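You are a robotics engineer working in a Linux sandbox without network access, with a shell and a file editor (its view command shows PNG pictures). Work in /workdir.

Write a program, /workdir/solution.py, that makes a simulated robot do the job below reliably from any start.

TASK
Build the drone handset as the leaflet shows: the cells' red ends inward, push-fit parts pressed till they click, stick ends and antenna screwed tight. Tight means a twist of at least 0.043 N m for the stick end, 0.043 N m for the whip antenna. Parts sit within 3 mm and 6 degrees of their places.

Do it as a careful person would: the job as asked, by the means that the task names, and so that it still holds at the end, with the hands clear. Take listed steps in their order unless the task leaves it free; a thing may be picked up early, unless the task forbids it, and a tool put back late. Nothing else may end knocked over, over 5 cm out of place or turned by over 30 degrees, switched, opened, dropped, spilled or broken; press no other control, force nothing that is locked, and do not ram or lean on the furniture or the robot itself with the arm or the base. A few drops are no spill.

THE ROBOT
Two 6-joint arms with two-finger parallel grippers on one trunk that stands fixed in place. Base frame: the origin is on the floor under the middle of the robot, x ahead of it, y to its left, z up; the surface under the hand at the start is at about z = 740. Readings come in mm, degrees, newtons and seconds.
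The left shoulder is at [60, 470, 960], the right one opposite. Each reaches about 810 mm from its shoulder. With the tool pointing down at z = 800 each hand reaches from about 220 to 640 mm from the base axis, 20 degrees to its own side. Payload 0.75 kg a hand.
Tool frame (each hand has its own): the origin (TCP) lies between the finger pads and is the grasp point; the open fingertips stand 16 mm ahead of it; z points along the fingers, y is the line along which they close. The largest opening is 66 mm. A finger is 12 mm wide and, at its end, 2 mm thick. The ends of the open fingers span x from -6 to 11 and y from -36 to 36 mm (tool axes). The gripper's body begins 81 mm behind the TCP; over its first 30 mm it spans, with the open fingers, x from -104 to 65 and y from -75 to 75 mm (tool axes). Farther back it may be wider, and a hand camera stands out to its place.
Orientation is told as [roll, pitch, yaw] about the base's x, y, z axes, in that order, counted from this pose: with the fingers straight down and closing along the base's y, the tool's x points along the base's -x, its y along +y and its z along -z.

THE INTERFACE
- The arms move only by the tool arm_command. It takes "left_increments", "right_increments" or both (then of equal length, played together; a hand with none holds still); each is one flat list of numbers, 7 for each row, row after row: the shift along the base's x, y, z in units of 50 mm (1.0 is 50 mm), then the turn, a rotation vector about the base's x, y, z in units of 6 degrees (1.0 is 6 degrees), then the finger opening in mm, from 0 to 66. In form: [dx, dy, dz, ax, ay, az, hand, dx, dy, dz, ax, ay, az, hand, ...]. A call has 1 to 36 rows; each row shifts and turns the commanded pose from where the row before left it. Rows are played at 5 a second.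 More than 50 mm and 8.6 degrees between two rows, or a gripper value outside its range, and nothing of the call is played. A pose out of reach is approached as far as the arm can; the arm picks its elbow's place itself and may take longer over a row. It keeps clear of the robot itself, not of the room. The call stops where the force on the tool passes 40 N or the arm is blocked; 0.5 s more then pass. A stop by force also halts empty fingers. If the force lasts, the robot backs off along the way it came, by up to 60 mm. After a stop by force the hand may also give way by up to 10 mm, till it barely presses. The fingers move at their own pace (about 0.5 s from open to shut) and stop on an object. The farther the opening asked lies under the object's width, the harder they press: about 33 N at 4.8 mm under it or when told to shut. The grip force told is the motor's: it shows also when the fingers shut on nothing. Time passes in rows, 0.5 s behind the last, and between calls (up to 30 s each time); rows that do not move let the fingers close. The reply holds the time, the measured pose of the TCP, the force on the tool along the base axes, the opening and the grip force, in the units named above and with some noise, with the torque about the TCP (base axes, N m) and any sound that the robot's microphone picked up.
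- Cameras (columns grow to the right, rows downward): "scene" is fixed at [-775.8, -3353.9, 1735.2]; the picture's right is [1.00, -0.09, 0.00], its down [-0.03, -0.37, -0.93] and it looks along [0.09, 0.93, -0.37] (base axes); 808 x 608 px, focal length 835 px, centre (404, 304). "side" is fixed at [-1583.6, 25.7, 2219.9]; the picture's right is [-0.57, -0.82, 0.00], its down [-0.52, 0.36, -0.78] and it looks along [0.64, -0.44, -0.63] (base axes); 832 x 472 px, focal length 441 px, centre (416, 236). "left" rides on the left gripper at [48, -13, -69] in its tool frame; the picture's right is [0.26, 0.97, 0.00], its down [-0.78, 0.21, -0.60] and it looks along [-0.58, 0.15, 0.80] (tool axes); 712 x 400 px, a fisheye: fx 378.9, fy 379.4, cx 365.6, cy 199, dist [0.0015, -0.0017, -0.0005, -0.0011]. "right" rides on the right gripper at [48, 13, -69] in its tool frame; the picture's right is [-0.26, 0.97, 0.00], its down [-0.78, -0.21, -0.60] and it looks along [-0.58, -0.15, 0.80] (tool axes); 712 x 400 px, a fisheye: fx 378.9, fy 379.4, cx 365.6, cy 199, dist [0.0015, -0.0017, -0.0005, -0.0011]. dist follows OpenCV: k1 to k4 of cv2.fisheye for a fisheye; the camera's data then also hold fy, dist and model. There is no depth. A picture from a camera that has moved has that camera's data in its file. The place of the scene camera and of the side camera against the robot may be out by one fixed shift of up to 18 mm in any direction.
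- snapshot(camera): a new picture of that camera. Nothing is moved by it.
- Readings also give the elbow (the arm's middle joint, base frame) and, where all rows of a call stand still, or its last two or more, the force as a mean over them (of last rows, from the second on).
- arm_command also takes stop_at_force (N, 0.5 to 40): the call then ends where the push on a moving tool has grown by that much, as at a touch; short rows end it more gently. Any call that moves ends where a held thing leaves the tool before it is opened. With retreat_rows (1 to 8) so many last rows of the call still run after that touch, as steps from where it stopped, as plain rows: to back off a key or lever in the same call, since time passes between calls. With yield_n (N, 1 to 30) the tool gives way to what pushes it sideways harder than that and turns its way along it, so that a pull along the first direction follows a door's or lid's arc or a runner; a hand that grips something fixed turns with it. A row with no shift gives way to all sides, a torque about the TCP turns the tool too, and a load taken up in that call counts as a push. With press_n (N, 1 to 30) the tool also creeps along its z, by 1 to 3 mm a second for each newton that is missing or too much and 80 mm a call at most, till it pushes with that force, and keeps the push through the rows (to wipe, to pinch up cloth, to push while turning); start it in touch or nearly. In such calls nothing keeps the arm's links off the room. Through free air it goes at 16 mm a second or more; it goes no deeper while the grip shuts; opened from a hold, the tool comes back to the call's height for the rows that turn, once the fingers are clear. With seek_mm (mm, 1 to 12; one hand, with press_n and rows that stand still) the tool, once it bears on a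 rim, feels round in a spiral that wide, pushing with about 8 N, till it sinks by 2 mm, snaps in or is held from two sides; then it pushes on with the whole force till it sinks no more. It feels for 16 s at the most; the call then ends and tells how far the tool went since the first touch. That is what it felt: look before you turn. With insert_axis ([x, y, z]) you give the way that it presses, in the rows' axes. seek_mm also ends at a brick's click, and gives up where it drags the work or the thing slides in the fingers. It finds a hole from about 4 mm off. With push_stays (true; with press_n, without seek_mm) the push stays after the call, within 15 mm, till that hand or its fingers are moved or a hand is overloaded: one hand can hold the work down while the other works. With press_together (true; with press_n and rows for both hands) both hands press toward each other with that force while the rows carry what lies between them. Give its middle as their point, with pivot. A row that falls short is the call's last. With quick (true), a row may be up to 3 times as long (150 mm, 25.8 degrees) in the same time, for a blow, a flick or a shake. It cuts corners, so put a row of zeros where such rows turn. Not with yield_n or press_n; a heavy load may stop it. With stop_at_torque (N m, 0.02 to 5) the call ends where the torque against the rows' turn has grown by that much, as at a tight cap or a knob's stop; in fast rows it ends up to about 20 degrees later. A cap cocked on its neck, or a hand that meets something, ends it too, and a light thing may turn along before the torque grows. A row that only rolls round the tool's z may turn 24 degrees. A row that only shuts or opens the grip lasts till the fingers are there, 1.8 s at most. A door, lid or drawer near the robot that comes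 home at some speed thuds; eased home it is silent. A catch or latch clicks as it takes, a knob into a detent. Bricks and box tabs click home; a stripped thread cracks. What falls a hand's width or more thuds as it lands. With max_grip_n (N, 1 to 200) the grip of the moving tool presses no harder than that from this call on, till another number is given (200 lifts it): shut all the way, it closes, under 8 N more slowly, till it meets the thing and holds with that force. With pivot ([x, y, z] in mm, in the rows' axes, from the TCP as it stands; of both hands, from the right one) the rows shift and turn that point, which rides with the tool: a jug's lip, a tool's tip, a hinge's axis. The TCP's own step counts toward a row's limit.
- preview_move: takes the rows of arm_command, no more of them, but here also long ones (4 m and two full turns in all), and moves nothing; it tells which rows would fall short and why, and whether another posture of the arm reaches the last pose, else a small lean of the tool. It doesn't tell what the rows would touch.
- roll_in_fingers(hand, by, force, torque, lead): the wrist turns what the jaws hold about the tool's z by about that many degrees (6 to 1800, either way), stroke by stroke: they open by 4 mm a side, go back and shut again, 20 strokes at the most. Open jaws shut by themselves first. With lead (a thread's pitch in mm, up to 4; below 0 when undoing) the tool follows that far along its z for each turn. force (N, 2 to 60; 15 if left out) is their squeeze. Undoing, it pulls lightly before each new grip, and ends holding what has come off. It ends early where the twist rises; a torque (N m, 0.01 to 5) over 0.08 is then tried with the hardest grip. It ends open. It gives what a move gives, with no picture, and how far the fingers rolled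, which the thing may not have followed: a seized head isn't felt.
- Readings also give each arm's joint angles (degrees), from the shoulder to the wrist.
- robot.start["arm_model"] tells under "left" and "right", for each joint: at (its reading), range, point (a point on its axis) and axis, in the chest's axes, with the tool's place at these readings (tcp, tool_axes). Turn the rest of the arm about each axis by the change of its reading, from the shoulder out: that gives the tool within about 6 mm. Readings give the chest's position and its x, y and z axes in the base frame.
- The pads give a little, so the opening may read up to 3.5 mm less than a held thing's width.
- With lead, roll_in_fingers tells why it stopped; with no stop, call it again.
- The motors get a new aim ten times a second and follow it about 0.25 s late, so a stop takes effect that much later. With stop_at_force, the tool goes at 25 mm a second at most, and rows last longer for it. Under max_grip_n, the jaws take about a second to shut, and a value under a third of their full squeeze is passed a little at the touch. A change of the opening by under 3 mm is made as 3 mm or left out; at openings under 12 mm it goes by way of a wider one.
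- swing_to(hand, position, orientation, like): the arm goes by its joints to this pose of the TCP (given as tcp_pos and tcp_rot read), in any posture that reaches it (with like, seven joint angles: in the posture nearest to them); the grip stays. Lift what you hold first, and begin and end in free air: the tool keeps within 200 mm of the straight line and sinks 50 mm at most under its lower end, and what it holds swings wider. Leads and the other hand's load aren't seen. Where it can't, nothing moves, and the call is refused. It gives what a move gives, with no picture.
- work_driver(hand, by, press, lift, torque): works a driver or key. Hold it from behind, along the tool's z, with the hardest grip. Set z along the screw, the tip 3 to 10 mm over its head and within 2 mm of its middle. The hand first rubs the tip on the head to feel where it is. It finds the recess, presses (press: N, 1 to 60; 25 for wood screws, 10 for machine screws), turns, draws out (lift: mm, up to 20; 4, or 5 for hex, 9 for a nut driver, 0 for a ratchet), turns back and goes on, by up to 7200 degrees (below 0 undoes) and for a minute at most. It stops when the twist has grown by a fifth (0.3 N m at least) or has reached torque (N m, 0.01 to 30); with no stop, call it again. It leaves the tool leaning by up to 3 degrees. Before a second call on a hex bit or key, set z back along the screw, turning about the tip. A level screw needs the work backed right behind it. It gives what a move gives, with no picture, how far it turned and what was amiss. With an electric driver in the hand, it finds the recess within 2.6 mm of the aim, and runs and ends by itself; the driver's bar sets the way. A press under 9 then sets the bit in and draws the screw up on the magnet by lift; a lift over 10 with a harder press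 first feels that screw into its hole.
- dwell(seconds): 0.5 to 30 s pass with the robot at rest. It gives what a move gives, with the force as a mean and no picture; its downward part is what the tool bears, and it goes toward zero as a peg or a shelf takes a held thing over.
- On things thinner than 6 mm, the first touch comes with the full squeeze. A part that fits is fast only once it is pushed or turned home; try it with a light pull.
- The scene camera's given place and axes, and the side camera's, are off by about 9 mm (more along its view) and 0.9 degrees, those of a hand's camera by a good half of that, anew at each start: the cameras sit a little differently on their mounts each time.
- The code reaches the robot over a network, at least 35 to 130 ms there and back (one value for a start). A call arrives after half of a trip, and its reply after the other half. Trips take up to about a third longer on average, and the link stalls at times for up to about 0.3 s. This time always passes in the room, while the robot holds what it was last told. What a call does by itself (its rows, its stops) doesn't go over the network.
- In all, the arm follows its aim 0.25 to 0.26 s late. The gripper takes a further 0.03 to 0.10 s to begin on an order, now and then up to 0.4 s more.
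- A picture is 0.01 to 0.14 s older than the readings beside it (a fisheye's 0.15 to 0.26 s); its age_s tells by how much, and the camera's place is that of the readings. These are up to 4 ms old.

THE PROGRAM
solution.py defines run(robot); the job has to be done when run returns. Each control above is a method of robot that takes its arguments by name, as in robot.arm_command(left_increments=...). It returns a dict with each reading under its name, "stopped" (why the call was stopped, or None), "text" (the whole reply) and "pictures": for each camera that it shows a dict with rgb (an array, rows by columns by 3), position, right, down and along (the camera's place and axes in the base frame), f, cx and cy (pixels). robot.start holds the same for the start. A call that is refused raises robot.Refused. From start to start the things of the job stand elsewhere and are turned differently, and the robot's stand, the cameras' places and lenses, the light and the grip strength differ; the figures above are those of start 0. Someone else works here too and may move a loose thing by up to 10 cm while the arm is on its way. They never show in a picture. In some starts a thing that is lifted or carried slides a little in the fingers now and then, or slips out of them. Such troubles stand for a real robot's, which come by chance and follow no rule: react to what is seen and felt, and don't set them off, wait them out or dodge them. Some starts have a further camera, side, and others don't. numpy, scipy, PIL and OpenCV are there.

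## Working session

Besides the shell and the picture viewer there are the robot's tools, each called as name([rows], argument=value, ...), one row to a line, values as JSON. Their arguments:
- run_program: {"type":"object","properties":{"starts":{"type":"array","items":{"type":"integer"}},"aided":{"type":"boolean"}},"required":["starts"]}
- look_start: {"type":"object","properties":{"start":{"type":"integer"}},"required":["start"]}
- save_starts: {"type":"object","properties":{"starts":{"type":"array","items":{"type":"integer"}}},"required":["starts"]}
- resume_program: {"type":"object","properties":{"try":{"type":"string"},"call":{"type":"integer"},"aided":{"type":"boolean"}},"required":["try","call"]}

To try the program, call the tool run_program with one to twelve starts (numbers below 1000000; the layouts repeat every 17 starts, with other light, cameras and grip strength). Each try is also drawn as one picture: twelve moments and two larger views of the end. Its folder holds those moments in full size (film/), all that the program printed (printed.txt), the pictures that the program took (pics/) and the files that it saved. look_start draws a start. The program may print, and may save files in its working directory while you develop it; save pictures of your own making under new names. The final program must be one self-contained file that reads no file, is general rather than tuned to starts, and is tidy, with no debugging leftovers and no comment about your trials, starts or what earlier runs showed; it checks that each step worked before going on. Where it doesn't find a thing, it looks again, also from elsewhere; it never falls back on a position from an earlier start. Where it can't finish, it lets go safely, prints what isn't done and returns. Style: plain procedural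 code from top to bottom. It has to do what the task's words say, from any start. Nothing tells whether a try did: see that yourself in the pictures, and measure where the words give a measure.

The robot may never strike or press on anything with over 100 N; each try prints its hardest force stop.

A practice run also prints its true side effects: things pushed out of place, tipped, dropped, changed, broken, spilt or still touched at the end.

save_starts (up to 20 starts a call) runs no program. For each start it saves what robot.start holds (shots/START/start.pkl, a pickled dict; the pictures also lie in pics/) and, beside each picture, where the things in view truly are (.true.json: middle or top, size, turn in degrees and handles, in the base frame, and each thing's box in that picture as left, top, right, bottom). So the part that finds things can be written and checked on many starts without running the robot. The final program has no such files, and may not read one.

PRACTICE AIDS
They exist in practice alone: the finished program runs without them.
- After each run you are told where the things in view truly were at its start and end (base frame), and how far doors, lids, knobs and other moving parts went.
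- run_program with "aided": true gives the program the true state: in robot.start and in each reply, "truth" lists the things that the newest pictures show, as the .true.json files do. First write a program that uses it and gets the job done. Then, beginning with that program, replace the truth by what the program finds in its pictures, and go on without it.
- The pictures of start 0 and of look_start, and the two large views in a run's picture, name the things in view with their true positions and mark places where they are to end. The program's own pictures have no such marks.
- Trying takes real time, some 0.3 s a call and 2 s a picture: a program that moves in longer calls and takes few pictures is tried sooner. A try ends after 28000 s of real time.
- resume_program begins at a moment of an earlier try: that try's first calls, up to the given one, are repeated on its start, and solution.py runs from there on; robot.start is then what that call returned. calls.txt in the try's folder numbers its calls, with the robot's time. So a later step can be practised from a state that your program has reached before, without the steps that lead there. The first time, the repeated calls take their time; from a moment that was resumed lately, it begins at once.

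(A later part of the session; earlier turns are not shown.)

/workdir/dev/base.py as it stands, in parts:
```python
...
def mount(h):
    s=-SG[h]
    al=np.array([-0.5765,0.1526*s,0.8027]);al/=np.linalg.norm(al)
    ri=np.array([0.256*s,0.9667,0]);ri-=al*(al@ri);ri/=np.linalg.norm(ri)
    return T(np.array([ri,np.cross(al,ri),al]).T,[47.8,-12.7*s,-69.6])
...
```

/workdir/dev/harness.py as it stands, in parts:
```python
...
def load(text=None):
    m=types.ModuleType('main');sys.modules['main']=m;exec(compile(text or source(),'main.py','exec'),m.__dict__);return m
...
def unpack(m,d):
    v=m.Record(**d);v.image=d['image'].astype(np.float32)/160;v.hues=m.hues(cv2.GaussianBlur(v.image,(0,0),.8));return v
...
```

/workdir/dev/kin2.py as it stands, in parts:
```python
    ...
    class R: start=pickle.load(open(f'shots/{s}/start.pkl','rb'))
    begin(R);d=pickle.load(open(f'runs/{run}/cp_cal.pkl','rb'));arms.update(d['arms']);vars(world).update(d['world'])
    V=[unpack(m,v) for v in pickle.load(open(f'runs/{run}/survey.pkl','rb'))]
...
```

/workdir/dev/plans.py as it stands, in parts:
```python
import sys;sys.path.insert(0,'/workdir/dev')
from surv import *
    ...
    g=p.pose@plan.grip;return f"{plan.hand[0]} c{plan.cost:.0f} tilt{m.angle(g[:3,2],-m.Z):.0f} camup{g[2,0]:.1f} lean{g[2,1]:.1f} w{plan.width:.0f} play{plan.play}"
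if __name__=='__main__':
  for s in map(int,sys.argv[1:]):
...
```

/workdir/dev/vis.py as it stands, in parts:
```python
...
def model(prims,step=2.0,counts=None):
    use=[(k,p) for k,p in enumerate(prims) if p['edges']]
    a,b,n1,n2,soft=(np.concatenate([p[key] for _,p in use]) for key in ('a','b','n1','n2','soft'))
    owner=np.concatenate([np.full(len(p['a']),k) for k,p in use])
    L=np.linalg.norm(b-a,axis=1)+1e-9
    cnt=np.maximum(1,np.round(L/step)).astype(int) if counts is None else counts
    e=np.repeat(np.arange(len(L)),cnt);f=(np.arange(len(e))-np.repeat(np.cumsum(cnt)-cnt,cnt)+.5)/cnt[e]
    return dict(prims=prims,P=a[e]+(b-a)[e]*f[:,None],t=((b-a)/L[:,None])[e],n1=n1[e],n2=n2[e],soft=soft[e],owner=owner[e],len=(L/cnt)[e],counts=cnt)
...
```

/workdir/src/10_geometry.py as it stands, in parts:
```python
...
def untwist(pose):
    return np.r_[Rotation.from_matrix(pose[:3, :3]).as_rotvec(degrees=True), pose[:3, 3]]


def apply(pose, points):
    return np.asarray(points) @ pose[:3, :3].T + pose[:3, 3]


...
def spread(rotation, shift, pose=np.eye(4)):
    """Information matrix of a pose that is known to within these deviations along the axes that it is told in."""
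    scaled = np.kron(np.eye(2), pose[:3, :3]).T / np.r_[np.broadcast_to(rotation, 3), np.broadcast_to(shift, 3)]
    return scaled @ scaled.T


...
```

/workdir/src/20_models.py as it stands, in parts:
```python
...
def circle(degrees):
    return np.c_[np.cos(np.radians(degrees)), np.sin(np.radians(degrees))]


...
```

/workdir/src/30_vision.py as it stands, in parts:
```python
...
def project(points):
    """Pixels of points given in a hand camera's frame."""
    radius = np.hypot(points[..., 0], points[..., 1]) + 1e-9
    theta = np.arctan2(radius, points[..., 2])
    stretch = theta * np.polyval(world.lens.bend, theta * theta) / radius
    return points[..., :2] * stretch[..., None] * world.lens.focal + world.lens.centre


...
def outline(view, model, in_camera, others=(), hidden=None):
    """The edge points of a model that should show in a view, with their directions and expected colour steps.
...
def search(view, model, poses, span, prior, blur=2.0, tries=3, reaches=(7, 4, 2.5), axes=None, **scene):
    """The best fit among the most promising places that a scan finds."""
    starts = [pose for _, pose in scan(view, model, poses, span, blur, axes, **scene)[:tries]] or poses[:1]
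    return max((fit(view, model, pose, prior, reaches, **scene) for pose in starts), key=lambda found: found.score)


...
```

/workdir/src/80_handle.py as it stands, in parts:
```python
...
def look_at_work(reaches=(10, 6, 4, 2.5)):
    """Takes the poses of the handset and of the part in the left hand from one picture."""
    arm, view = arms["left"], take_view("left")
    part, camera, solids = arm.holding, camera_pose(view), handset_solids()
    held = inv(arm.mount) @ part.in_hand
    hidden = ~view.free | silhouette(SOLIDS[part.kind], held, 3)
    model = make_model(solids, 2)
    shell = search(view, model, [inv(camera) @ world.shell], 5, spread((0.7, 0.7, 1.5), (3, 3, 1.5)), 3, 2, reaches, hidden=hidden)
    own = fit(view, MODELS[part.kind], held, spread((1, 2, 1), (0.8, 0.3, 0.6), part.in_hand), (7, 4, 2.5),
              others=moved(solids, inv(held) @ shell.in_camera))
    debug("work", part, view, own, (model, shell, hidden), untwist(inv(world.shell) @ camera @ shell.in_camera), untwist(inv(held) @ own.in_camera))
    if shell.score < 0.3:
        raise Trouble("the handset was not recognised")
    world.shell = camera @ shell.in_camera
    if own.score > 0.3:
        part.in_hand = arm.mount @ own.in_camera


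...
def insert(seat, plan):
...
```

View /workdir/runs/027_start7/film.png

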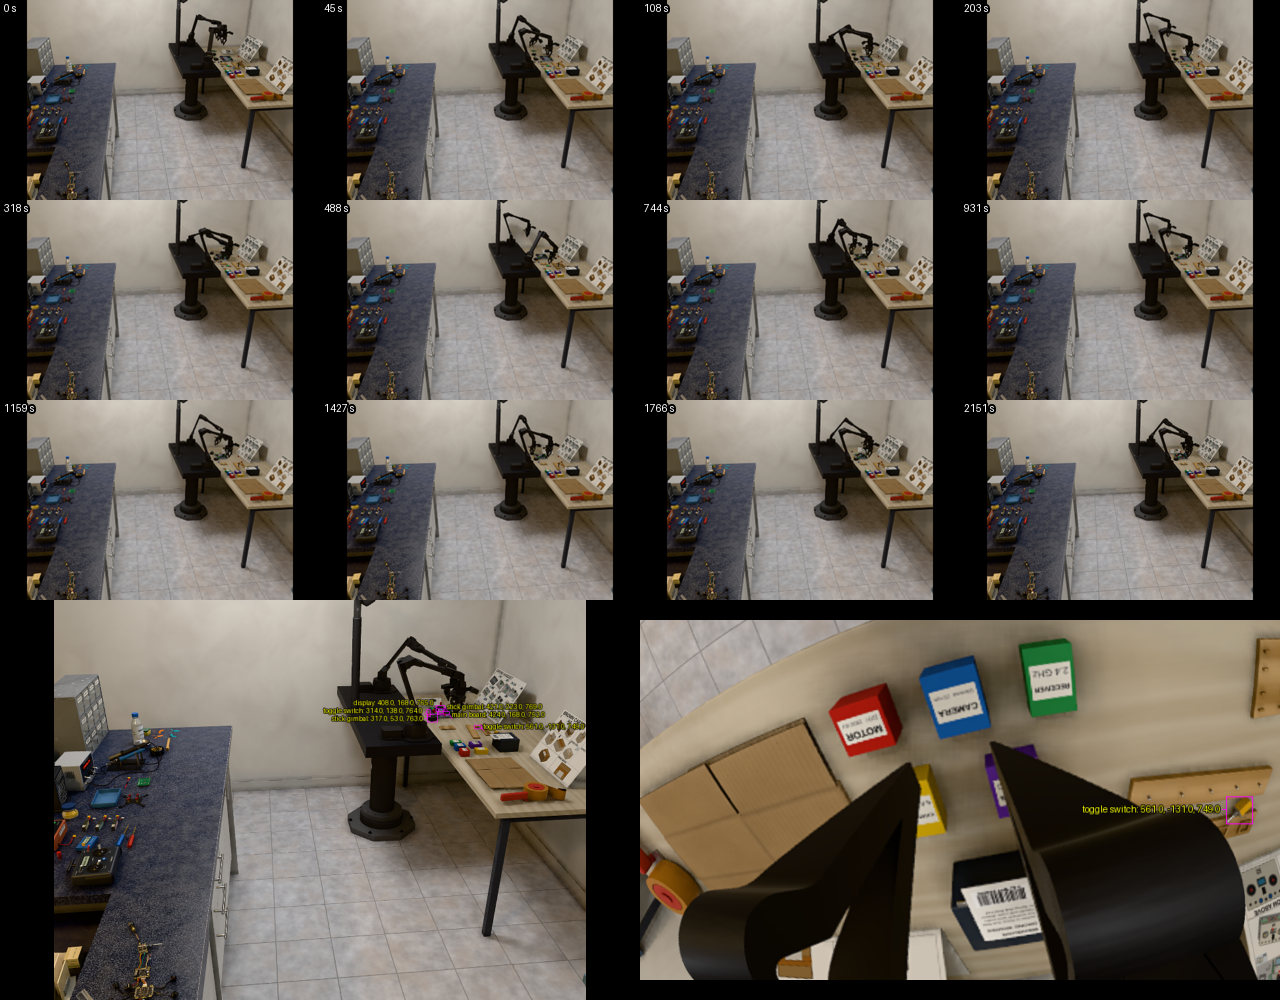

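```bash
cd /workdir && ./ts 027_start7 560 1364 | grep -vE "# (gripped|close)|leant|out of reach" | sed -e 's/the handset was not recognised/HNR/' | awk '!/TROUBLE the switch is not/' | cut -c1-140 | head -120; ls /tmp/*.png /tmp/*.jpg | tr '\n' ' '
```

```text
[580] # TROUBLE the fingers did not close on the switch
[599] # TROUBLE the fingers did not close on the switch
[626] # hand switch 0.58 [-1.4 0.8 -0.7 -0.1 -0.4 1.1] TRUE 308 -13 772 46 89
[629] # placed [0.3 0.1 0 -4.4 2.6 0.7]
[631] # SKIPPED the switch could not be fitted
[631] # SEAT 9 switch real 1425
[648] # hand switch 0.36 [-0.7 -0.3 -0.1 0.2 -0.2 0 ] TRUE 310 120 768 42 0
[651] # work switch 0.4 0.22 [0.9 0.2 1 -3.7 -6.4 -0.4] [-0.3 0.1 0.1 0 -0.1 0 ] TRUE 483 207 763 87 1
[651] # TROUBLE HNR
[655] # placed [0.6 0 -0.5 -1 3 -0.3]
[695] # SKIPPED the switch could not be fitted
[695] # SEAT 10 switch real 1559
[703] # hand switch 0.43 [-0.3 0.5 -0.3 -0.1 0 0.3] TRUE 440 295 770 74 1
[706] # work switch 0.37 0.28 [-0.1 0.7 0.8 -4.5 -4.4 3.1] [0 0.2 0 0 0.1 0.1] TRUE 485 234 761 -3 1
[706] # TROUBLE HNR
[711] # placed [0 -0.1 0.1 -0.3 -0.4 -0.7]
[821] # hand switch 0.25 [-1.9 -1.6 5 3 -2.3 0.1] TRUE 317 -290 767 -129 90
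[824] # placed [-0.5 0.5 0.2 -1.8 -0.7 5.5]
[826] # SKIPPED the switch could not be fitted
[826] # SEAT 11 gimbal real 1825
[834] # hand gimbal 0.57 [0.2 0.6 0.3 0.9 0 -0.1] TRUE 332 311 771 150 0
[837] # work gimbal 0.45 0.2 [0.9 0.6 1.7 -3.8 -9.5 1 ] [0.1 -0.3 -0.3 0.1 0.1 0 ] TRUE 429 105 758 87 1
[837] # TROUBLE HNR
[841] # placed [0.1 0.1 -0.2 -0.6 1.1 0.3]
[856] # hand gimbal 0.62 [0.5 0.5 -0.1 0.1 0.1 -0.2] TRUE 410 312 771 162 0
[859] # work gimbal 0.44 0.2 [0.9 0.4 1.7 -3.6 -9.1 1.5] [0 0 -0.3 0.1 0 0.1] TRUE 432 108 759 87 1
[859] # TROUBLE HNR
[863] # placed [0.3 0.1 -0.3 -0.8 1.8 0.2]
[878] # hand gimbal 0.59 [0.3 0.7 -0.2 0.8 0.1 -0.3] TRUE 329 296 771 147 0
[881] # work gimbal 0.43 0.18 [1.2 1.3 -0.8 -1.5 -8 0.8] [0.1 -0.1 -0.2 0.1 0.1 0 ] TRUE 429 109 758 87 1
[881] # TROUBLE HNR
[885] # placed [0.3 -0.1 0.3 -0.8 0.7 -0.1]
[904] # hand gimbal 0.63 [0.6 0.7 -0.1 0.6 0.1 -0.3] TRUE 330 295 770 147 0
[907] # work gimbal 0.47 0.3 [0.2 0.6 1.6 -3.4 -9.9 0.1] [0.2 -0.3 -0.2 0.1 0.2 0.1] TRUE 431 108 759 87 1
[907] # TROUBLE HNR
[911] # placed [0.7 0.1 -0.3 -0.9 3.2 0.3]
[928] # hand gimbal 0.59 [0.6 0.5 0.1 1.4 0.1 0 ] TRUE 328 297 770 147 0
[931] # work gimbal 0.45 0.22 [1.4 0 1.7 -3.2 -9.5 0.7] [0.2 -0.2 -0.2 0.1 0.1 0.1] TRUE 431 106 761 87 1
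[931] # TROUBLE HNR
[936] # placed [-0.6 0 -0.1 -0.4 -2.4 0.6]
[951] # hand gimbal 0.58 [0.3 0.5 -0.1 0.5 0.1 -0.3] TRUE 333 294 770 147 0
[954] # work gimbal 0.44 0.21 [1 0.3 1.6 -3.7 -9.5 1.5] [0.1 -0.2 -0.3 0.1 0.1 0.1] TRUE 431 107 761 87 1
[954] # TROUBLE HNR
[958] # placed [0 0 0 -0.9 -0.9 2.9]
[966] # SKIPPED the gimbal could not be fitted
[966] # SEAT 12 gimbal real 2121
[973] # hand gimbal 0.59 [0.5 0.6 -0.4 1 0.2 -0.1] TRUE 331 296 771 147 0
[976] # work gimbal 0.51 0.36 [1.3 0.3 0.8 -5.2 -8.9 1 ] [-0.1 -0.1 -0.3 0.1 0 0.2] TRUE 434 218 760 87 1
[978] # work gimbal 0.49 0.44 [-0.4 -0.3 0.4 1.9 -0.3 -1.2] [0.1 0 0.1 0 0.1 0.1] TRUE 425 222 761 88 1
[982] # work gimbal 0.48 0.43 [0 -0.1 0.1 -0.1 0.1 -0.1] [-0.8 0.2 0.6 0 -0.7 -0.5] TRUE 423 221 754 88 2
[984] # entered True
[985] # pressed 6 False [-1.7 -1.7 0 0.3 0.5 0 ]
[986] # pressed 12 False [-1.8 -1.8 0 0.7 0 -0.5]
[987] # pressed 20 False [-1.9 -1.8 0.1 0.9 -0.5 -0.9]
[988] # pressed 28 False [-2.1 -2 0.3 2 -0.7 -2.7]
[989] # work gimbal 0.5 0.41 [-0.1 -0.1 0 0.1 0.5 -0.8] [1 1.3 0.5 -0.1 -0.3 0.3] TRUE 425 221 746 88 0
[989] # pressed [-1 -0.6 0.8 1.5 -2.6 -1.3]
[991] # SEAT 13 front shell real 2182
[999] # hand front shell 0.63 [0.2 0.1 0.1 1.4 0 1.2] TRUE 562 346 765 -102 1
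[1002] # work front shell 0.71 0 [0 0 0 0 0 0.] [-0.1 -0.1 0.1 -0.1 0.1 0 ] TRUE 
[1002] # TROUBLE HNR
[1006] # placed [0.2 0 0.7 1.1 3.7 16.2]
[1079] # hand front shell 0.38 [-3.5 -1.9 1.5 0.3 -1.1 -1.4] TRUE 400 371 773 -93 4
[1082] # placed [-0.6 0.2 0.1 -0.9 -1.6 19.9]
[1086] # TROUBLE the front shell is not where it was
[1099] # hand front shell 0.62 [-0.2 0.7 0.2 0.5 -0.3 2.1] TRUE 391 374 769 -111 12
[1103] # placed [0.3 0 0.1 1.4 2.1 -1.1]
[1114] # hand front shell 0.65 [0.1 -0.2 0 0.4 -0.3 0.9] TRUE 403 376 769 -95 0
[1117] # work front shell 0.73 0 [0 0 0 0 0 0.] [-0.2 -0.1 0.1 -0.1 0.1 0 ] TRUE 
[1117] # TROUBLE HNR
[1121] # placed [-0.2 -0.1 0.4 -0.4 -1.2 1.2]
[1136] # hand front shell 0.62 [0.3 2.2 0.5 -1.3 -0.1 -0.7] TRUE 
[1139] # work front shell 0.7 0 [0 0 0 0 0 0.] [0 0 0.1 -0.1 0 0 ] TRUE 
[1139] # TROUBLE HNR
[1143] # placed [0 -0.1 0 -0.4 0.9 7.3]
[1151] # SKIPPED the front shell could not be fitted
[1151] # SEAT 14 knob real 2547
[1160] # hand knob 0.57 [-0.3 -4.3 0 2.4 -0.2 0.5] TRUE 324 -45 767 142 0
[1163] # work knob 0.5 0.46 [-0.1 -0.2 -0.2 0.1 -1 0.5] [1.7 1 0 0.2 -0.5 0 ] TRUE 475 140 792 156 4
[1166] # work knob 0.54 0.49 [0 0 0 -0.2 0.1 0.3] [0.1 0.2 0 0 -0.1 -0.1] TRUE 472 140 787 156 5
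[1170] # entered True
[1171] # pressed 6 False [1.6 0.8 0.2 0.3 -0.3 -3.1]
[1172] # pressed 12 False [1.6 0.8 0.2 0.6 -0.3 -3.9]
[1173] # pressed 20 False [1.4 0.7 0.1 1.1 -0.6 -4.3]
[1174] # pressed 28 False [0.8 0.4 0.2 2.7 -3.2 -10.6]
[1175] # work knob 0.28 0.47 [-0.3 -0.1 -0.1 1 1.3 -1.8] [0 0 0 0.1 -0.2 0.3] TRUE 474 139 776 156 4
[1175] # pressed [0.8 0.1 0.2 1.8 -3.1 -8.6]
[1177] # SEAT 15 knob real 2619
[1188] # hand knob 0.93 [-0.1 -0.5 0.3 1.3 -0.1 -0.4] TRUE 747 -260 770 110 1
[1192] # placed [0.6 -0.2 -0.4 2.9 3.1 1 ]
[1205] # hand knob 0.62 [-0.4 -3.6 -0.1 2.2 -0.1 0.6] TRUE 352 -4 767 91 1
[1208] # work knob 0.43 0.4 [0.7 -0.2 0.9 -1.5 -1.6 1.4] [0.7 0.7 0 0 0 -0.2] TRUE 477 186 789 120 4
[1210] # work knob 0.54 0.43 [0.3 0.1 0.1 -0.5 0.1 0.4] [0.5 0.6 0 -0.1 0.1 -0.1] TRUE 474 190 787 120 5
[1216] # entered True
[1217] # pressed 6 False [0.9 1.8 -0.7 -0.4 0.7 -3.5]
[1218] # pressed 12 False [0.9 1.8 -0.7 -0.3 0.7 -3.6]
[1219] # pressed 20 False [0.8 1.7 -0.7 0 0.5 -3.9]
[1220] # pressed 28 False [0.3 1.3 -0.7 1.4 -1 -9.6]
[1221] # work knob 0.35 0.45 [-0.4 0.2 0.5 0.2 -0.4 -1.6] [0.5 0.9 0 0.1 0 0.3] TRUE 473 191 776 126 2
[1221] # pressed [0.5 1.8 -1.2 2.2 -2.2 -7.7]
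[1223] # SEAT 16 stick end real 2742
[1232] # hand stick end 0.8 [0.6 0.8 1.3 0.8 0.4 0.5] TRUE 624 -58 766 100 90
[1236] # placed [0.6 0.8 -0.3 -2.5 2.8 1.6]
[1248] # hand stick end 0.63 [-0.4 -2.5 0 2 -0.2 0.4] TRUE 398 29 766 -82 180
[1251] # work stick end 0.58 0.52 [-0.2 0.1 0 0 -1.2 1.6] [0 0.2 0 0 0 0.1] TRUE 422 112 797 -79 178
[1253] # work stick end 0.56 0.52 [0 0 0 0 0 -0.1] [0 -0.1 0 -0.1 0 0.1] TRUE 419 111 794 -79 178
[1255] # entered True
[1256] # pressed 6 False [0.5 -0.1 -0.3 -0.2 1.2 -9.5]
[1257] # work stick end 0.71 0.51 [0 0 0.1 -0.3 0.3 -0.6] [0.2 0.1 0 -0.1 -0.2 -0.1] TRUE 422 111 773 -75 178
[1257] # pressed [0.7 0 -0.4 1 1 -9.2]
[1258] roll >> the grip shut on nothing / fingers rolled: 36.0 / strokes: 1 / stopped: the grip shut on nothing
[1258] # rolled [-1.4 -2.2 -67.4 -2.3 3.3 -12.7]
[1259] roll >> the jaws are shut,and hold nothing / fingers rolled: 0.0 / strokes: 0 / stopped: the jaws are shut,and hold nothing
[1259] # rolled [-1.4 -2.2 -67.4 -2.4 3.3 -12.9]
[1261] # SEAT 17 stick end real 2860
[1270] # hand stick end 0.68 [-0.2 0.8 -0.5 -0.8 0.2 -1 ] TRUE 653 152 768 -153 92
[1274] # placed [-0.2 0.4 -0.5 -0.3 3.1 -0.6]
[1283] # hand stick end 0.69 [-0.6 -0.3 -1.2 -0.3 0 -1.3] TRUE 527 307 767 -11 90
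[1287] # placed [-0.2 -0.4 0 -0.8 -0.9 -1.5]
[1296] # hand stick end 0.65 [-0.3 -2.4 0 0.7 -0.1 0.3] TRUE 525 376 768 78 0ls: cannot access '/tmp/*.png': No such file or directory
ls: cannot access '/tmp/*.jpg': No such file or directory
```

```bash
cd /workdir && ./ts 027_start7 1297 1364 | grep -vE "# (gripped|close)|leant|out of reach" | cut -c1-140; echo; ./ts 027_start2 0 700 | grep -vE "# (gripped|close|placed|hand)|leant" | sed -e 's/the handset was not recognised/HNR/' -e 's/out of reach.*(row//' | cut -c1-140 | head -75
```

```text
[1299] # work stick end 0.56 0.45 [-0.4 0.2 -0.1 0.5 0.7 -0.1] [0.4 0.1 0 0.1 0.1 0.1] TRUE 421 222 797 58 3
[1301] # work stick end 0.5 0.45 [-0.1 0 0 -0.2 0 -0.3] [0 0 0 0.1 0 0 ] TRUE 422 221 791 58 3
[1306] # work stick end 0.62 0.5 [0.2 -0.2 0.1 -0.1 -0.2 0.5] [0.3 0 0 0 0.1 0 ] TRUE 423 220 792 58 3
[1316] # work stick end 0.57 0.39 [-0.4 0.3 -0.3 0.3 0.1 -0.2] [0.2 -0.1 0 0 0 0 ] TRUE 423 222 790 58 3
[1317] # entered True
[1318] # pressed 6 False [0.7 -0.3 -0.1 0.4 0.9 5.6]
[1319] # work stick end 0.59 0.36 [-1.6 -0.1 -0.2 0.4 -0.3 -1.1] [-0.7 -0.3 0 -0.1 -0.1 -0.1] TRUE 423 221 788 58 1
[1319] # pressed [-1.1 -1.7 0.1 -0.6 0.8 6.6]
[1320] roll >> the twist at the wrist rose to the torque asked for / fingers rolled: 19.0 / strokes: 2 / stopped: the twist at the wrist ros
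[1320] # rolled [-0.7 -0.3 -43.9 0 3.5 7 ]
[1322] # SEAT 18 antenna real 3040
[1333] # hand antenna 0.5 [0.2 -1.6 -0.1 1 0.3 -0.1] TRUE 497 -286 779 -98 0
[1336] # placed [0.9 0 0.2 -1 4.5 4 ]
[1349] # hand antenna 0.45 [0 1.1 0.1 0.5 0 -0.2] TRUE 332 -1 765 -129 0
[1352] # work antenna 0.58 0.39 [2.6 -0.2 0.6 -0.8 -0.2 1.3] [-0.1 0.2 0 -0.2 0.1 0 ] TRUE 
[1354] # work antenna 0.59 0.4 [0.4 0 0 0.1 0.2 0.2] [0.1 0 0 -0.1 0 0.1] TRUE 
[1355] # work antenna 0.59 0.4 [0 0 0 0 0 0.1] [-0.1 0 0 0 0 0.1] TRUE 
[1359] # entered True
[1360] # pressed 6 False [-0.6 -0.6 -0.1 0.7 0.6 3.1]
[1361] # work antenna 0.58 0.4 [0 0 0.1 -0.3 -0.2 -0.4] [1.2 2 0 -1 0.5 0.1] TRUE 
[1361] # pressed [0.7 1.4 -0.2 0.1 0.1 3.7]
[1362] roll >> the twist at the wrist rose to the torque asked for / fingers rolled: 19.0 / strokes: 2 / stopped: the twist at the wrist ros
[1362] # rolled [1.3 0.4 -45.5 -0.2 0.5 3.8]

[91] CHECKPOINT cal
[91] # parts [('antenna',0.7,np.False_),('switch',0.49,np.False_)] missing []
[91] CHECKPOINT stock
[126] # shell 0.58 [-0.5 0.4 0.5 -0.6 -0.7 -0.5]
[126] CHECKPOINT shell
[126] # SEAT 0 main board real 333
[137] # work main board 0.57 0.58 [-0.1 -0.1 0 1.2 1.7 0.2] [0.3 0.2 0 0 0.1 -0.1] TRUE 483 319 759 -90 0
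[139] # work main board 0.55 0.57 [0 0.1 0 0.1 0 -0.1] [0.3 0 0 0 0.1 -0.2] TRUE 484 316 756 -90 1
[142] # entered True
[143] # pressed 6 False [1.4 0.1 -0.5 -0.4 0.2 -0.2]
[144] # work main board 0.53 0.57 [0 0.1 0 -0.4 0.1 -0.2] [-1.2 -0.1 -0.1 0 -0.3 0.4] TRUE 485 316 746 -91 0
[144] # pressed [0.1 -0.1 -0.7 -0.1 -0.3 0.3]
[146] # SEAT 1 display real 376
[172] # work display 0.83 0.5 [0.1 -0.1 -0.1 0.1 -0.1 0.5] [0.1 -0.1 0.2 0.1 0 -0.1] TRUE 470 315 763 90 1
[174] # work display 0.83 0.5 [0 0.1 0 -0.3 0 -0.1] [0.1 -0.2 0 0 0 0.1] TRUE 469 317 760 90 1
[177] # entered True
[178] # pressed 6 False [0.3 -0.4 0.5 0.6 0.8 0.2]
[179] # pressed 12 False [0.4 -0.4 0.5 0.7 1.2 0.1]
[180] # pressed 20 False [0.4 -0.4 0.5 0.6 1.4 -1.1]
[181] # pressed 28 False [0.5 -0.4 0.4 0.6 1.6 -1.3]
[182] # work display 0.83 0.5 [0 0 0.1 0.4 0.7 -0.5] [-0.1 0 -0.1 0 -0.1 0 ] TRUE 470 316 754 90 0
[182] # pressed [0.4 -0.4 0.2 0.3 1 -0.6]
[184] # SEAT 2 radio module real 457
[211] # work radio module 0.68 0.6 [-0.6 0.1 0.1 0.3 -0.5 0.3] [0.6 -0.2 0.3 -0.1 0 -0.2] TRUE 502 316 764 -90 2
[213] # work radio module 0.69 0.6 [0 0 0 -0.1 0.1 0 ] [0.1 0 0 0 0 -0.1] TRUE 502 314 760 -90 2
[215] # entered True
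[216] # pressed 6 False [-0.2 -0.1 0.3 -0.1 -1.8 -0.5]
[217] # pressed 12 False [-0.2 0 0.4 -0.2 -2.1 -0.7]
[218] # pressed 20 False [-0.2 0 0.3 0 -2.3 -3.1]
[219] # pressed 28 False [-0.5 0.1 0.2 -0.2 -3.5 -5.7]
[220] # work radio module 0.53 0.55 [-0.1 0 0 -0.1 0.6 -0.2] [-3.4 0.3 -0.1 0.2 -0.7 0.9] TRUE 506 316 754 -90 1
[220] # pressed [-4 0.4 0.1 0.1 -3.7 -4.5]
[222] # SEAT 3 fan real 535
[253] # work fan 0.34 0.6 [1 -0.2 -0.3 0.1 -0.2 0.3] [-0.1 -0.3 0.1 0 0 0.1] TRUE 507 315 775 -90 2
[256] # work fan 0.39 0.61 [0 0 0 -0.1 0 0 ] [0 -0.1 0.2 0 -0.1 0 ] TRUE 504 315 771 -90 2
[260] # entered True
[261] # pressed 6 False [0.1 0.1 0.2 0.9 -0.2 0.3]
[262] # pressed 12 False [0.1 0.3 0.2 1.8 -0.4 0 ]
[263] # pressed 20 False [0.1 0.4 0.2 1.7 -0.2 -1 ]
[264] # pressed 28 False [0.1 0.3 0.2 2.1 -0.7 -1.7]
[265] # work fan 0.41 0.55 [-1 0.2 0.2 0.1 0.8 -0.3] [-0.2 -1.1 0 0.2 0.1 0.1] TRUE 506 315 764 -90 0
[265] # pressed [-0.3 -1.8 -0.1 1.2 -0.2 -0.6]
[267] # SEAT 4 cell real 614
[279] # work cell 0.46 0.52 [0.5 -0.1 -0.1 -0.8 0.4 0.1] [0.2 -2.4 0.1 0 0 -0.1] TRUE 431 264 770 90 3
[281] # work cell 0.45 0.52 [0 0.1 0 -0.4 -0.2 0 ] [0.2 0.1 0 0 0 0 ] TRUE 433 266 771 90 1
[283] # work cell 0.47 0.52 [0 -0.1 0 0.1 -0.3 -0.1] [0.1 -0.6 0 0.2 0.1 -0.2] TRUE 429 267 767 90 1
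[285] # entered True
[286] # pressed 6 False [-0.3 0 -0.1 -1 -0.3 -0.8]
[287] # pressed 12 False [-0.3 0.1 -0.3 -1.2 -0.5 -1 ]
[288] # pressed 20 False [-0.4 0.1 -0.3 -1.4 -0.8 -1.2]
[289] # pressed 28 False [-0.5 0.3 -0.2 -2.5 -1.1 -7.1]
[290] # work cell 0.11 0.48 [0.1 0.1 0.3 0.2 0.9 -0.3] [-0.6 0.8 0.2 0.2 0.3 0.6] TRUE 433 262 751 90 1
[290] # pressed [-0.4 0.5 -0.6 -0.9 -1 -6.8]
[292] # SEAT 5 cell real 661
[303] # work cell 0.51 0.17 [-0.7 0.6 -1.3 2.4 -7.7 0.7] [0.4 -2.5 -0.2 0.2 -0.1 -0.4] TRUE 429 370 767 -90 4
[303] # TROUBLE HNR
[326] # work cell 0.46 0.18 [-0.4 0.5 -1.4 2.4 -7.8 0.4] [0 -1.9 0.1 -0.2 0.1 0 ] TRUE 434 369 770 -90 8
[326] # TROUBLE HNR
[350] # work cell 0.47 0.18 [-0.9 0.8 -1.4 2.5 -8.3 0.5] [0 -2.1 0.2 -0.2 0.1 -0.1] TRUE 434 369 769 -89 2
[350] # TROUBLE HNR
[375] # work cell 0.46 0.18 [-0.7 0.7 -1 2.5 -7.6 0.3] [0.3 0.3 0.5 -0.4 0 -1.6] TRUE 432 369 766 -90 2
[375] # TROUBLE HNR
[389] # TROUBLE the cell is not where it was
[405] # work cell 0.47 0.18 [-0.5 0.6 -1.2 2.4 -7.9 0.3] [-0.1 -2.1 0.2 0 0.1 -0.2] TRUE 433 369 770 -90 3
[405] # TROUBLE HNR
[417] # SKIPPED the cell could not be fitted
[417] # SEAT 6 speaker real 884
[443] # work speaker 0.4 0.11 [0.5 -0.8 -1.4 1.2 -6.4 -1.4] [-0.6 1.3 0 -1.4 0.3 0.7] TRUE 433 313 769 -90 13
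[443] # TROUBLE HNR
[466] # work speaker 0.8 0.26 [0.7 -0.4 -3.6 1.5 -7.5 -0.2] [0 0.5 0 -0.1 0 0.1] TRUE 429 315 755 -90 2
[466] # TROUBLE HNR
[489] # work speaker 0.76 0.18 [1.1 0.7 -1.7 3.8 -7.2 -1.1] [-0.8 5.9 -0.1 -0.1 0.1 -0.3] TRUE 428 316 755 -91 9
[489] # TROUBLE HNR
[511] # work speaker 0.81 0.21 [0.6 -0.1 -2.4 1.3 -7.9 0.5] [0.1 0.3 0 -0.1 0 0.1] TRUE 430 317 756 -91 2
[511] # TROUBLE HNR
```

```bash
cd /workdir && cat > mont <<'E'
#!/usr/bin/env python3
# mont RUN cols scale n n n ...  (crop around the middle with C=1)
import sys,glob,cv2,numpy as np,os
run,cols,sc=sys.argv[1],int(sys.argv[2]),float(sys.argv[3]);ims=[]
for n in sys.argv[4:]:
    r=run
    if ':' in n: r,n=n.split(':')
    im=cv2.imread(sorted(glob.glob(f'/workdir/runs/{r}*/dbg/{int(n):04d}_*'))[0])
    if os.environ.get('C'):
        w,h=map(int,os.environ['C'].split('x'));lab=im[:28,:w].copy();y=min(800-h,500-h//2);im=im[y:y+h,690-w//2:690+w//2].copy();im[:28]=lab
    ims.append(cv2.resize(im,None,fx=sc,fy=sc,interpolation=cv2.INTER_AREA))
while len(ims)%cols: ims.append(ims[0]*0)
cv2.imwrite('/tmp/m.jpg',np.vstack([np.hstack(ims[k:k+cols]) for k in range(0,len(ims),cols)]),[1,90])
E
chmod +x mont; C=400x400 ./mont 027_start7 4 1 391 1160 1248 1296 502 648 234 267 194 294 834 1356; ls runs/027_start7/dbg | tail -8
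```

```text
1325_close.jpg
1333_hand.jpg
1341_close.jpg
1349_hand.jpg
1352_work.jpg
1354_work.jpg
1355_work.jpg
1361_work.jpgTraceback (most recent call last):
  File "/workdir/./mont", line 8, in <module>
    im=cv2.imread(sorted(glob.glob(f'/workdir/runs/{r}*/dbg/{int(n):04d}_*'))[0])
                  ~~~~~~~~~~~~~~~~~~~~~~~~~~~~~~~~~~~~~~~~~~~~~~~~~~~~~~~~~~~^^^
IndexError: list index out of range
```

```bash
cd /workdir && C=400x400 ./mont 027_start7 4 1 391 1160 1248 1296 502 648 234 267 194 294 834 1349
```

```text
(no output)
```

View /tmp/m.jpg

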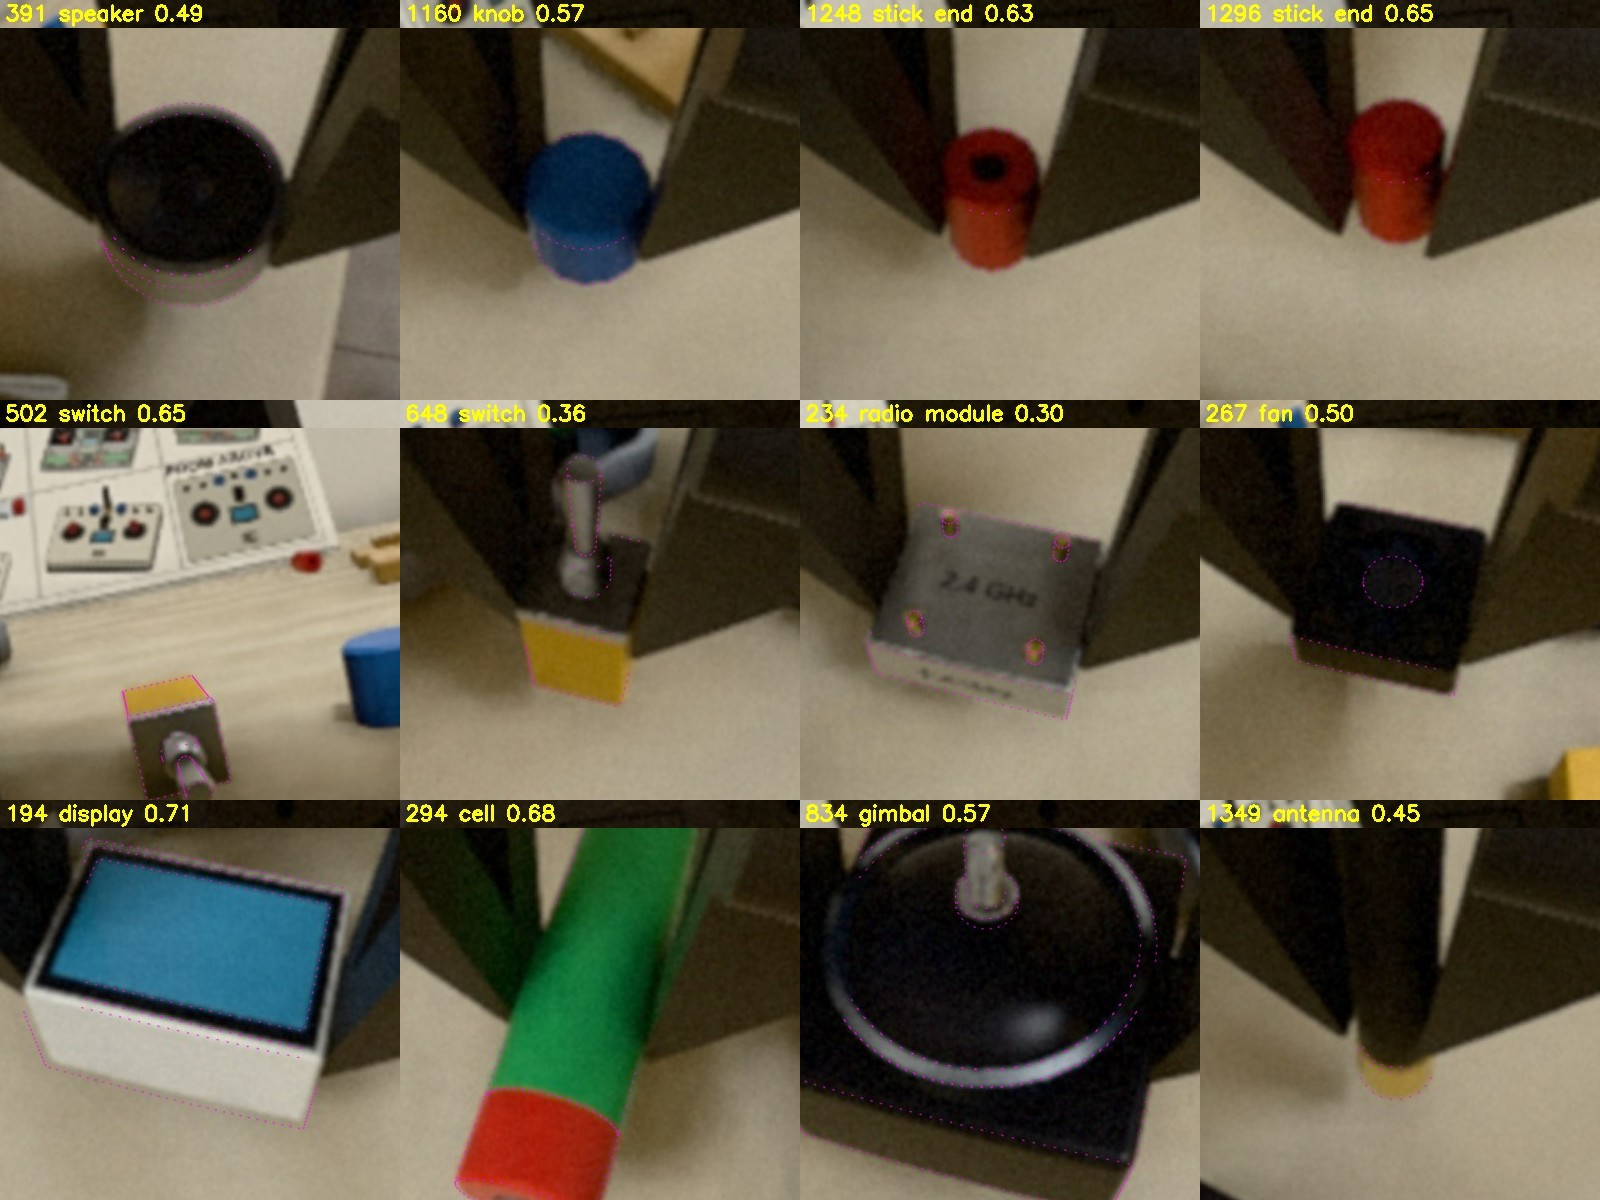

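```bash
cd /workdir && python3 - <<'E'
import pickle,glob,collections
S=collections.defaultdict(collections.Counter)
for f in glob.glob('runs/027_start*/views/*.pkl')[::6]:
    for t in pickle.load(open(f,'rb'))['truth']:
        if 'size' in t: S[t['name']][(tuple(t['size']),)]+=1
for k,v in S.items(): print(k,v.most_common(1))
E
sed -n 1,70p dev/fitmodel.py | cut -c1-220 | head -40
```

```text
main board [(((44.0, 76.0, 12.0),), 146)]
round cell [(((65.0, 18.0, 18.0),), 274)]
stick gimbal [(((46.0, 46.0, 47.0),), 292)]
radio module [(((28.0, 24.0, 14.0),), 122)]
display [(((38.0, 26.0, 21.0),), 146)]
stick end [(((13.0, 13.0, 20.0),), 243)]
trim knob [(((17.0, 17.0, 15.0),), 218)]
toggle switch [(((14.0, 14.0, 48.0),), 477)]
handset front shell [(((184.0, 140.0, 31.0),), 91)]
whip antenna [(((13.0, 13.0, 72.0),), 61)]
cooling fan [(((23.0, 23.0, 8.0),), 123)]
round speaker [(((26.0, 26.0, 11.0),), 86)]
handset back shell [(((184.0, 140.0, 46.0),), 20)]
cell rest [(((56.0, 96.0, 13.0),), 4)]
boxed camera [(((46.0, 58.0, 32.0),), 18)]
boxed receiver [(((42.0, 62.0, 22.0),), 9)]
boxed motor [(((48.0, 48.0, 36.0),), 4)]
screw box [(((50.0, 64.0, 26.0),), 2)]
from vis import *
def fit_params(build,P,views,free,rounds=(8,5,4,3,2.5),prior=info(2,5),step=2.0,sd=2.0,verbose=True,**kw):
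    # views: dict(img,M,mask,M0)
    P0=dict(P)
    for R in rounds:
        m=model(build(P),step)
        D=[]
        for k in free:
            Q=dict(P);Q[k]+=0.01;D.append((model(build(Q),step,m['counts'])['P']-m['P'])/0.01)
        D=np.stack(D,-1)
        for v in views:
            v['o']=outline(m,v['M'],mask=v.get('mask'),up=v.get('up',(0,0,1)),**kw);v['c']=candidates(v['img'],v['o'],v['M'],R);v['D']=D[v['o']['idx']];v['P0']=v['o']['P'].copy()
        x=np.zeros(len(free));base=np.array([P[k]-P0[k] for k in free])
        for s in np.geomspace(max(R/2,.8),.8,6):
            A=np.eye(len(free))/sd**2;b=-(x+base)/sd**2;keep=[]
            for v in views:
                o=v['o'];o['P']=v['P0']+v['D']@x
                now,J=slopes(o,v['M']);pos,st=v['c'];r=pos-now[:,None]
                w=st*np.exp(-r*r/(2*s*s));tot=w.sum(1);e=(w*r).sum(1)/(tot+1e-9);v['W']=o['w']*tot/(tot+.25);W=v['W']/(0.5+s)**2/2;v['e']=e
                Jp=np.einsum('ni,nik->nk',J[:,3:],v['D'])
                pr=v.get('prior',prior)
                Hi=inv((J.T*W)@J+pr);g=J.T@(W*e)-pr@untwist(inv(v['M0'])@v['M']);B=(J.T*W)@Jp
                A+=(Jp.T*W)@Jp-B.T@Hi@B;b+=Jp.T@(W*e)-B.T@Hi@g;keep.append((Hi,g,B))
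            dx=np.linalg.solve(A,b);x+=dx
            for v,(Hi,g,B) in zip(views,keep): v['M']=v['M']@twist(Hi@(g-B@dx))
        for k,d in zip(free,x): P[k]+=d
    err=np.sqrt(np.diag(inv(A)))
    if verbose:
        print(' '.join(f'{k}={P[k]:.2f}({e:.2f})' for k,e in zip(free,err)))
        print('rms',[round(float(np.sqrt((v['W']*v['e']**2).sum()/v['W'].sum())),2) for v in views]);print('frac',[round(float(v['W'].sum()/v['o']['w'].sum()),2) for v in views])
    return P
FLOOR=(.37,.38,.41);GREY=(.43,.44,.47);BLACK=(.12,.11,.10);GREEN=(.05,.36,.17);GOLD=(.7,.58,.25);RED=(.65,.08,.06);STEEL=(.6,.6,.6)
def tray(w,d,r,t,z0,z1,colour):
    out=[]
    for s in(-1,1):
        out+=[box(0,s*(d-t)/2,w-2*r,t,z0,z1,colour),box(s*(w-t)/2,0,t,d-2*r,z0,z1,colour)]
    for k,(a,b) in enumerate(((1,1),(-1,1),(-1,-1),(1,-1))): out+=arc(a*(w/2-r),b*(d/2-r),r-t,r,z0,z1,colour,90*k,90*k+90,3)
    return out
SHELL=dict(w=184,d=140,r=7,t=2,h=14,f=2,gx=55,gy=0,gi=23.5,gt=1.6,gl=10,gh=8,sx1=73,sx2=49,sy=52,si=7.5,st=2,sh=10,px=26,py=54,pr=5.5,ph=28,pr2=3,ph2=44,
 ay=57,ar=4.5,ah=36,ar2=3,ah2=43,ry=-52,ri=13.5,ro=15.5,rh=6,cy=-52,rx=18.5,rt=2,rw=14,rhh=18,c1=34,c2=73,cw=5,ci=9.5,ct=2,ch=12,cb=4,bx=86,bt=2,
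```

```bash
cd /workdir && ./mont 027_start7 2 0.56 976 1208 1299 1352 706 027_start2:303
```

```text
(no output)
```

View /tmp/m.jpg

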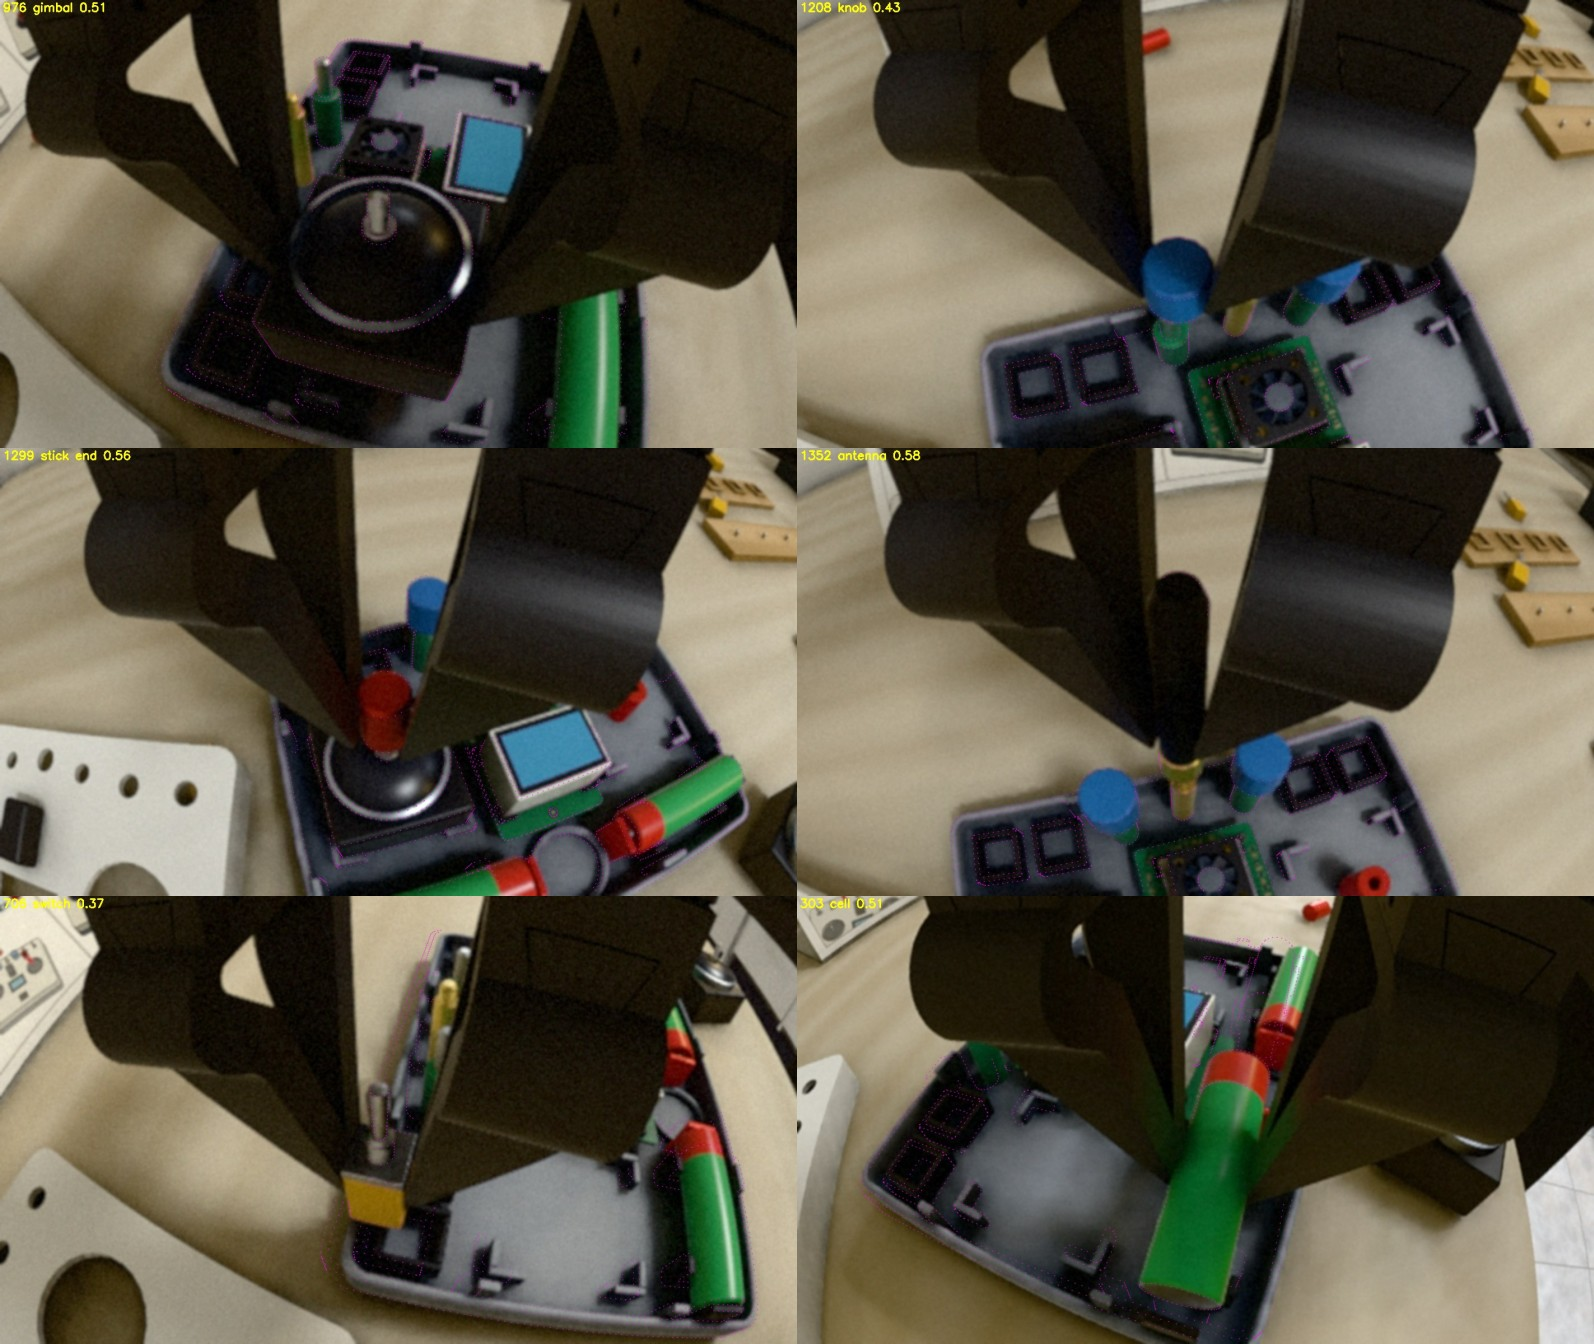

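```bash
cd /workdir && cat > dev/inhand.py <<'E'
import sys;sys.path.insert(0,'/workdir/dev')
from harness import *
m=load();globals().update({k:v for k,v in vars(m).items() if not k.startswith('__')})
def setup(run):
    d=pickle.load(open(f'runs/{run}/cp_cal.pkl','rb'));vars(world).update(d['world'])
def get(run,n):
    setup(run);d=pickle.load(open(f'runs/{run}/views/{n:04d}.pkl','rb'));arms.update(d['arms']);world.table=d['table'];world.shell=d['shell'];return unpack(m,d['view']),d
def hands(kind,runs=('027_start7','027_start2')):
    return [(r,int(l[1:l.index(']')])) for r in runs for l in open(f'runs/{r}/trace.txt') if f'# hand {kind}' in l]
def zoom(v,model,pose,label,s=5,w=64,**scene):
    c=project(apply(pose,model.points)).mean(0).astype(int);x0,y0=np.clip(c-w,0,[712-2*w,400-2*w])
    im=cv2.resize((255*np.clip(v.image[y0:y0+2*w,x0:x0+2*w,::-1]*1.5,0,1)**.6).astype(np.uint8),None,fx=s,fy=s,interpolation=cv2.INTER_CUBIC)
    e=outline(v,model,pose,**scene)
    for p in (project(apply(pose,e.points))-[x0,y0]+.5)*s-.5: cv2.circle(im,tuple((p*16).astype(int)),16,(255,0,255),-1,cv2.LINE_AA,4)
    im=im[::-1,::-1].copy();cv2.putText(im,label,(5,20),0,.55,(0,255,255),2);return im
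def sheet(ims,cols,name='/tmp/m.jpg'):
    ims=list(ims)
    while len(ims)%cols: ims.append(ims[0]*0)
    cv2.imwrite(name,np.vstack([np.hstack(ims[k:k+cols]) for k in range(0,len(ims),cols)]),[1,90])
if __name__=='__main__':
    ims=[]
    for kind,k in (('speaker',1),('knob',0),('stick end',4),('display',1),('radio module',1),('fan',0),('switch',2),('antenna',1)):
        r,n=hands(kind)[k];v,d=get(r,n);a=arms[v.hand];p=a.holding
        prior=spread(.5,(2.5,.6,.5),p.in_hand)
        f=search(v,MODELS[kind],[inv(a.mount)@p.in_hand],3,prior,1.5,3,(5,4,2.5))
        e=untwist(a.mount@f.in_camera@inv(p.in_hand));print(kind,n,round(f.score,2),e.round(1))
        ims.append(zoom(v,MODELS[kind],f.in_camera,f'{kind} {f.score:.2f}',3.2,64))
    sheet(ims,4)
E
python3 dev/inhand.py
```

```text
speaker 404 0.5 [-0.  -0.3 -0.   1.5 -0.1 -0.2]
knob 1160 0.33 [ 0.  -0.2 -0.   1.5 -0.1  0.4]
stick end 1296 0.47 [ 0.  -0.2 -0.   0.3 -0.1  0.3]
display 194 0.71 [ 0.  -0.  -0.2 -0.3 -0.3 -0.3]
radio module 234 0.22 [ 0.   0.2  0.1  2.4 -0.4  0.1]
fan 267 0.47 [ 0.1  0.1 -0.2  0.6 -0.   0.3]
switch 648 0.33 [-0.  -0.1  0.   0.2 -0.3  0. ]
antenna 1349 0.45 [-0.1  0.6  0.   0.8 -0.1 -0.5]
```

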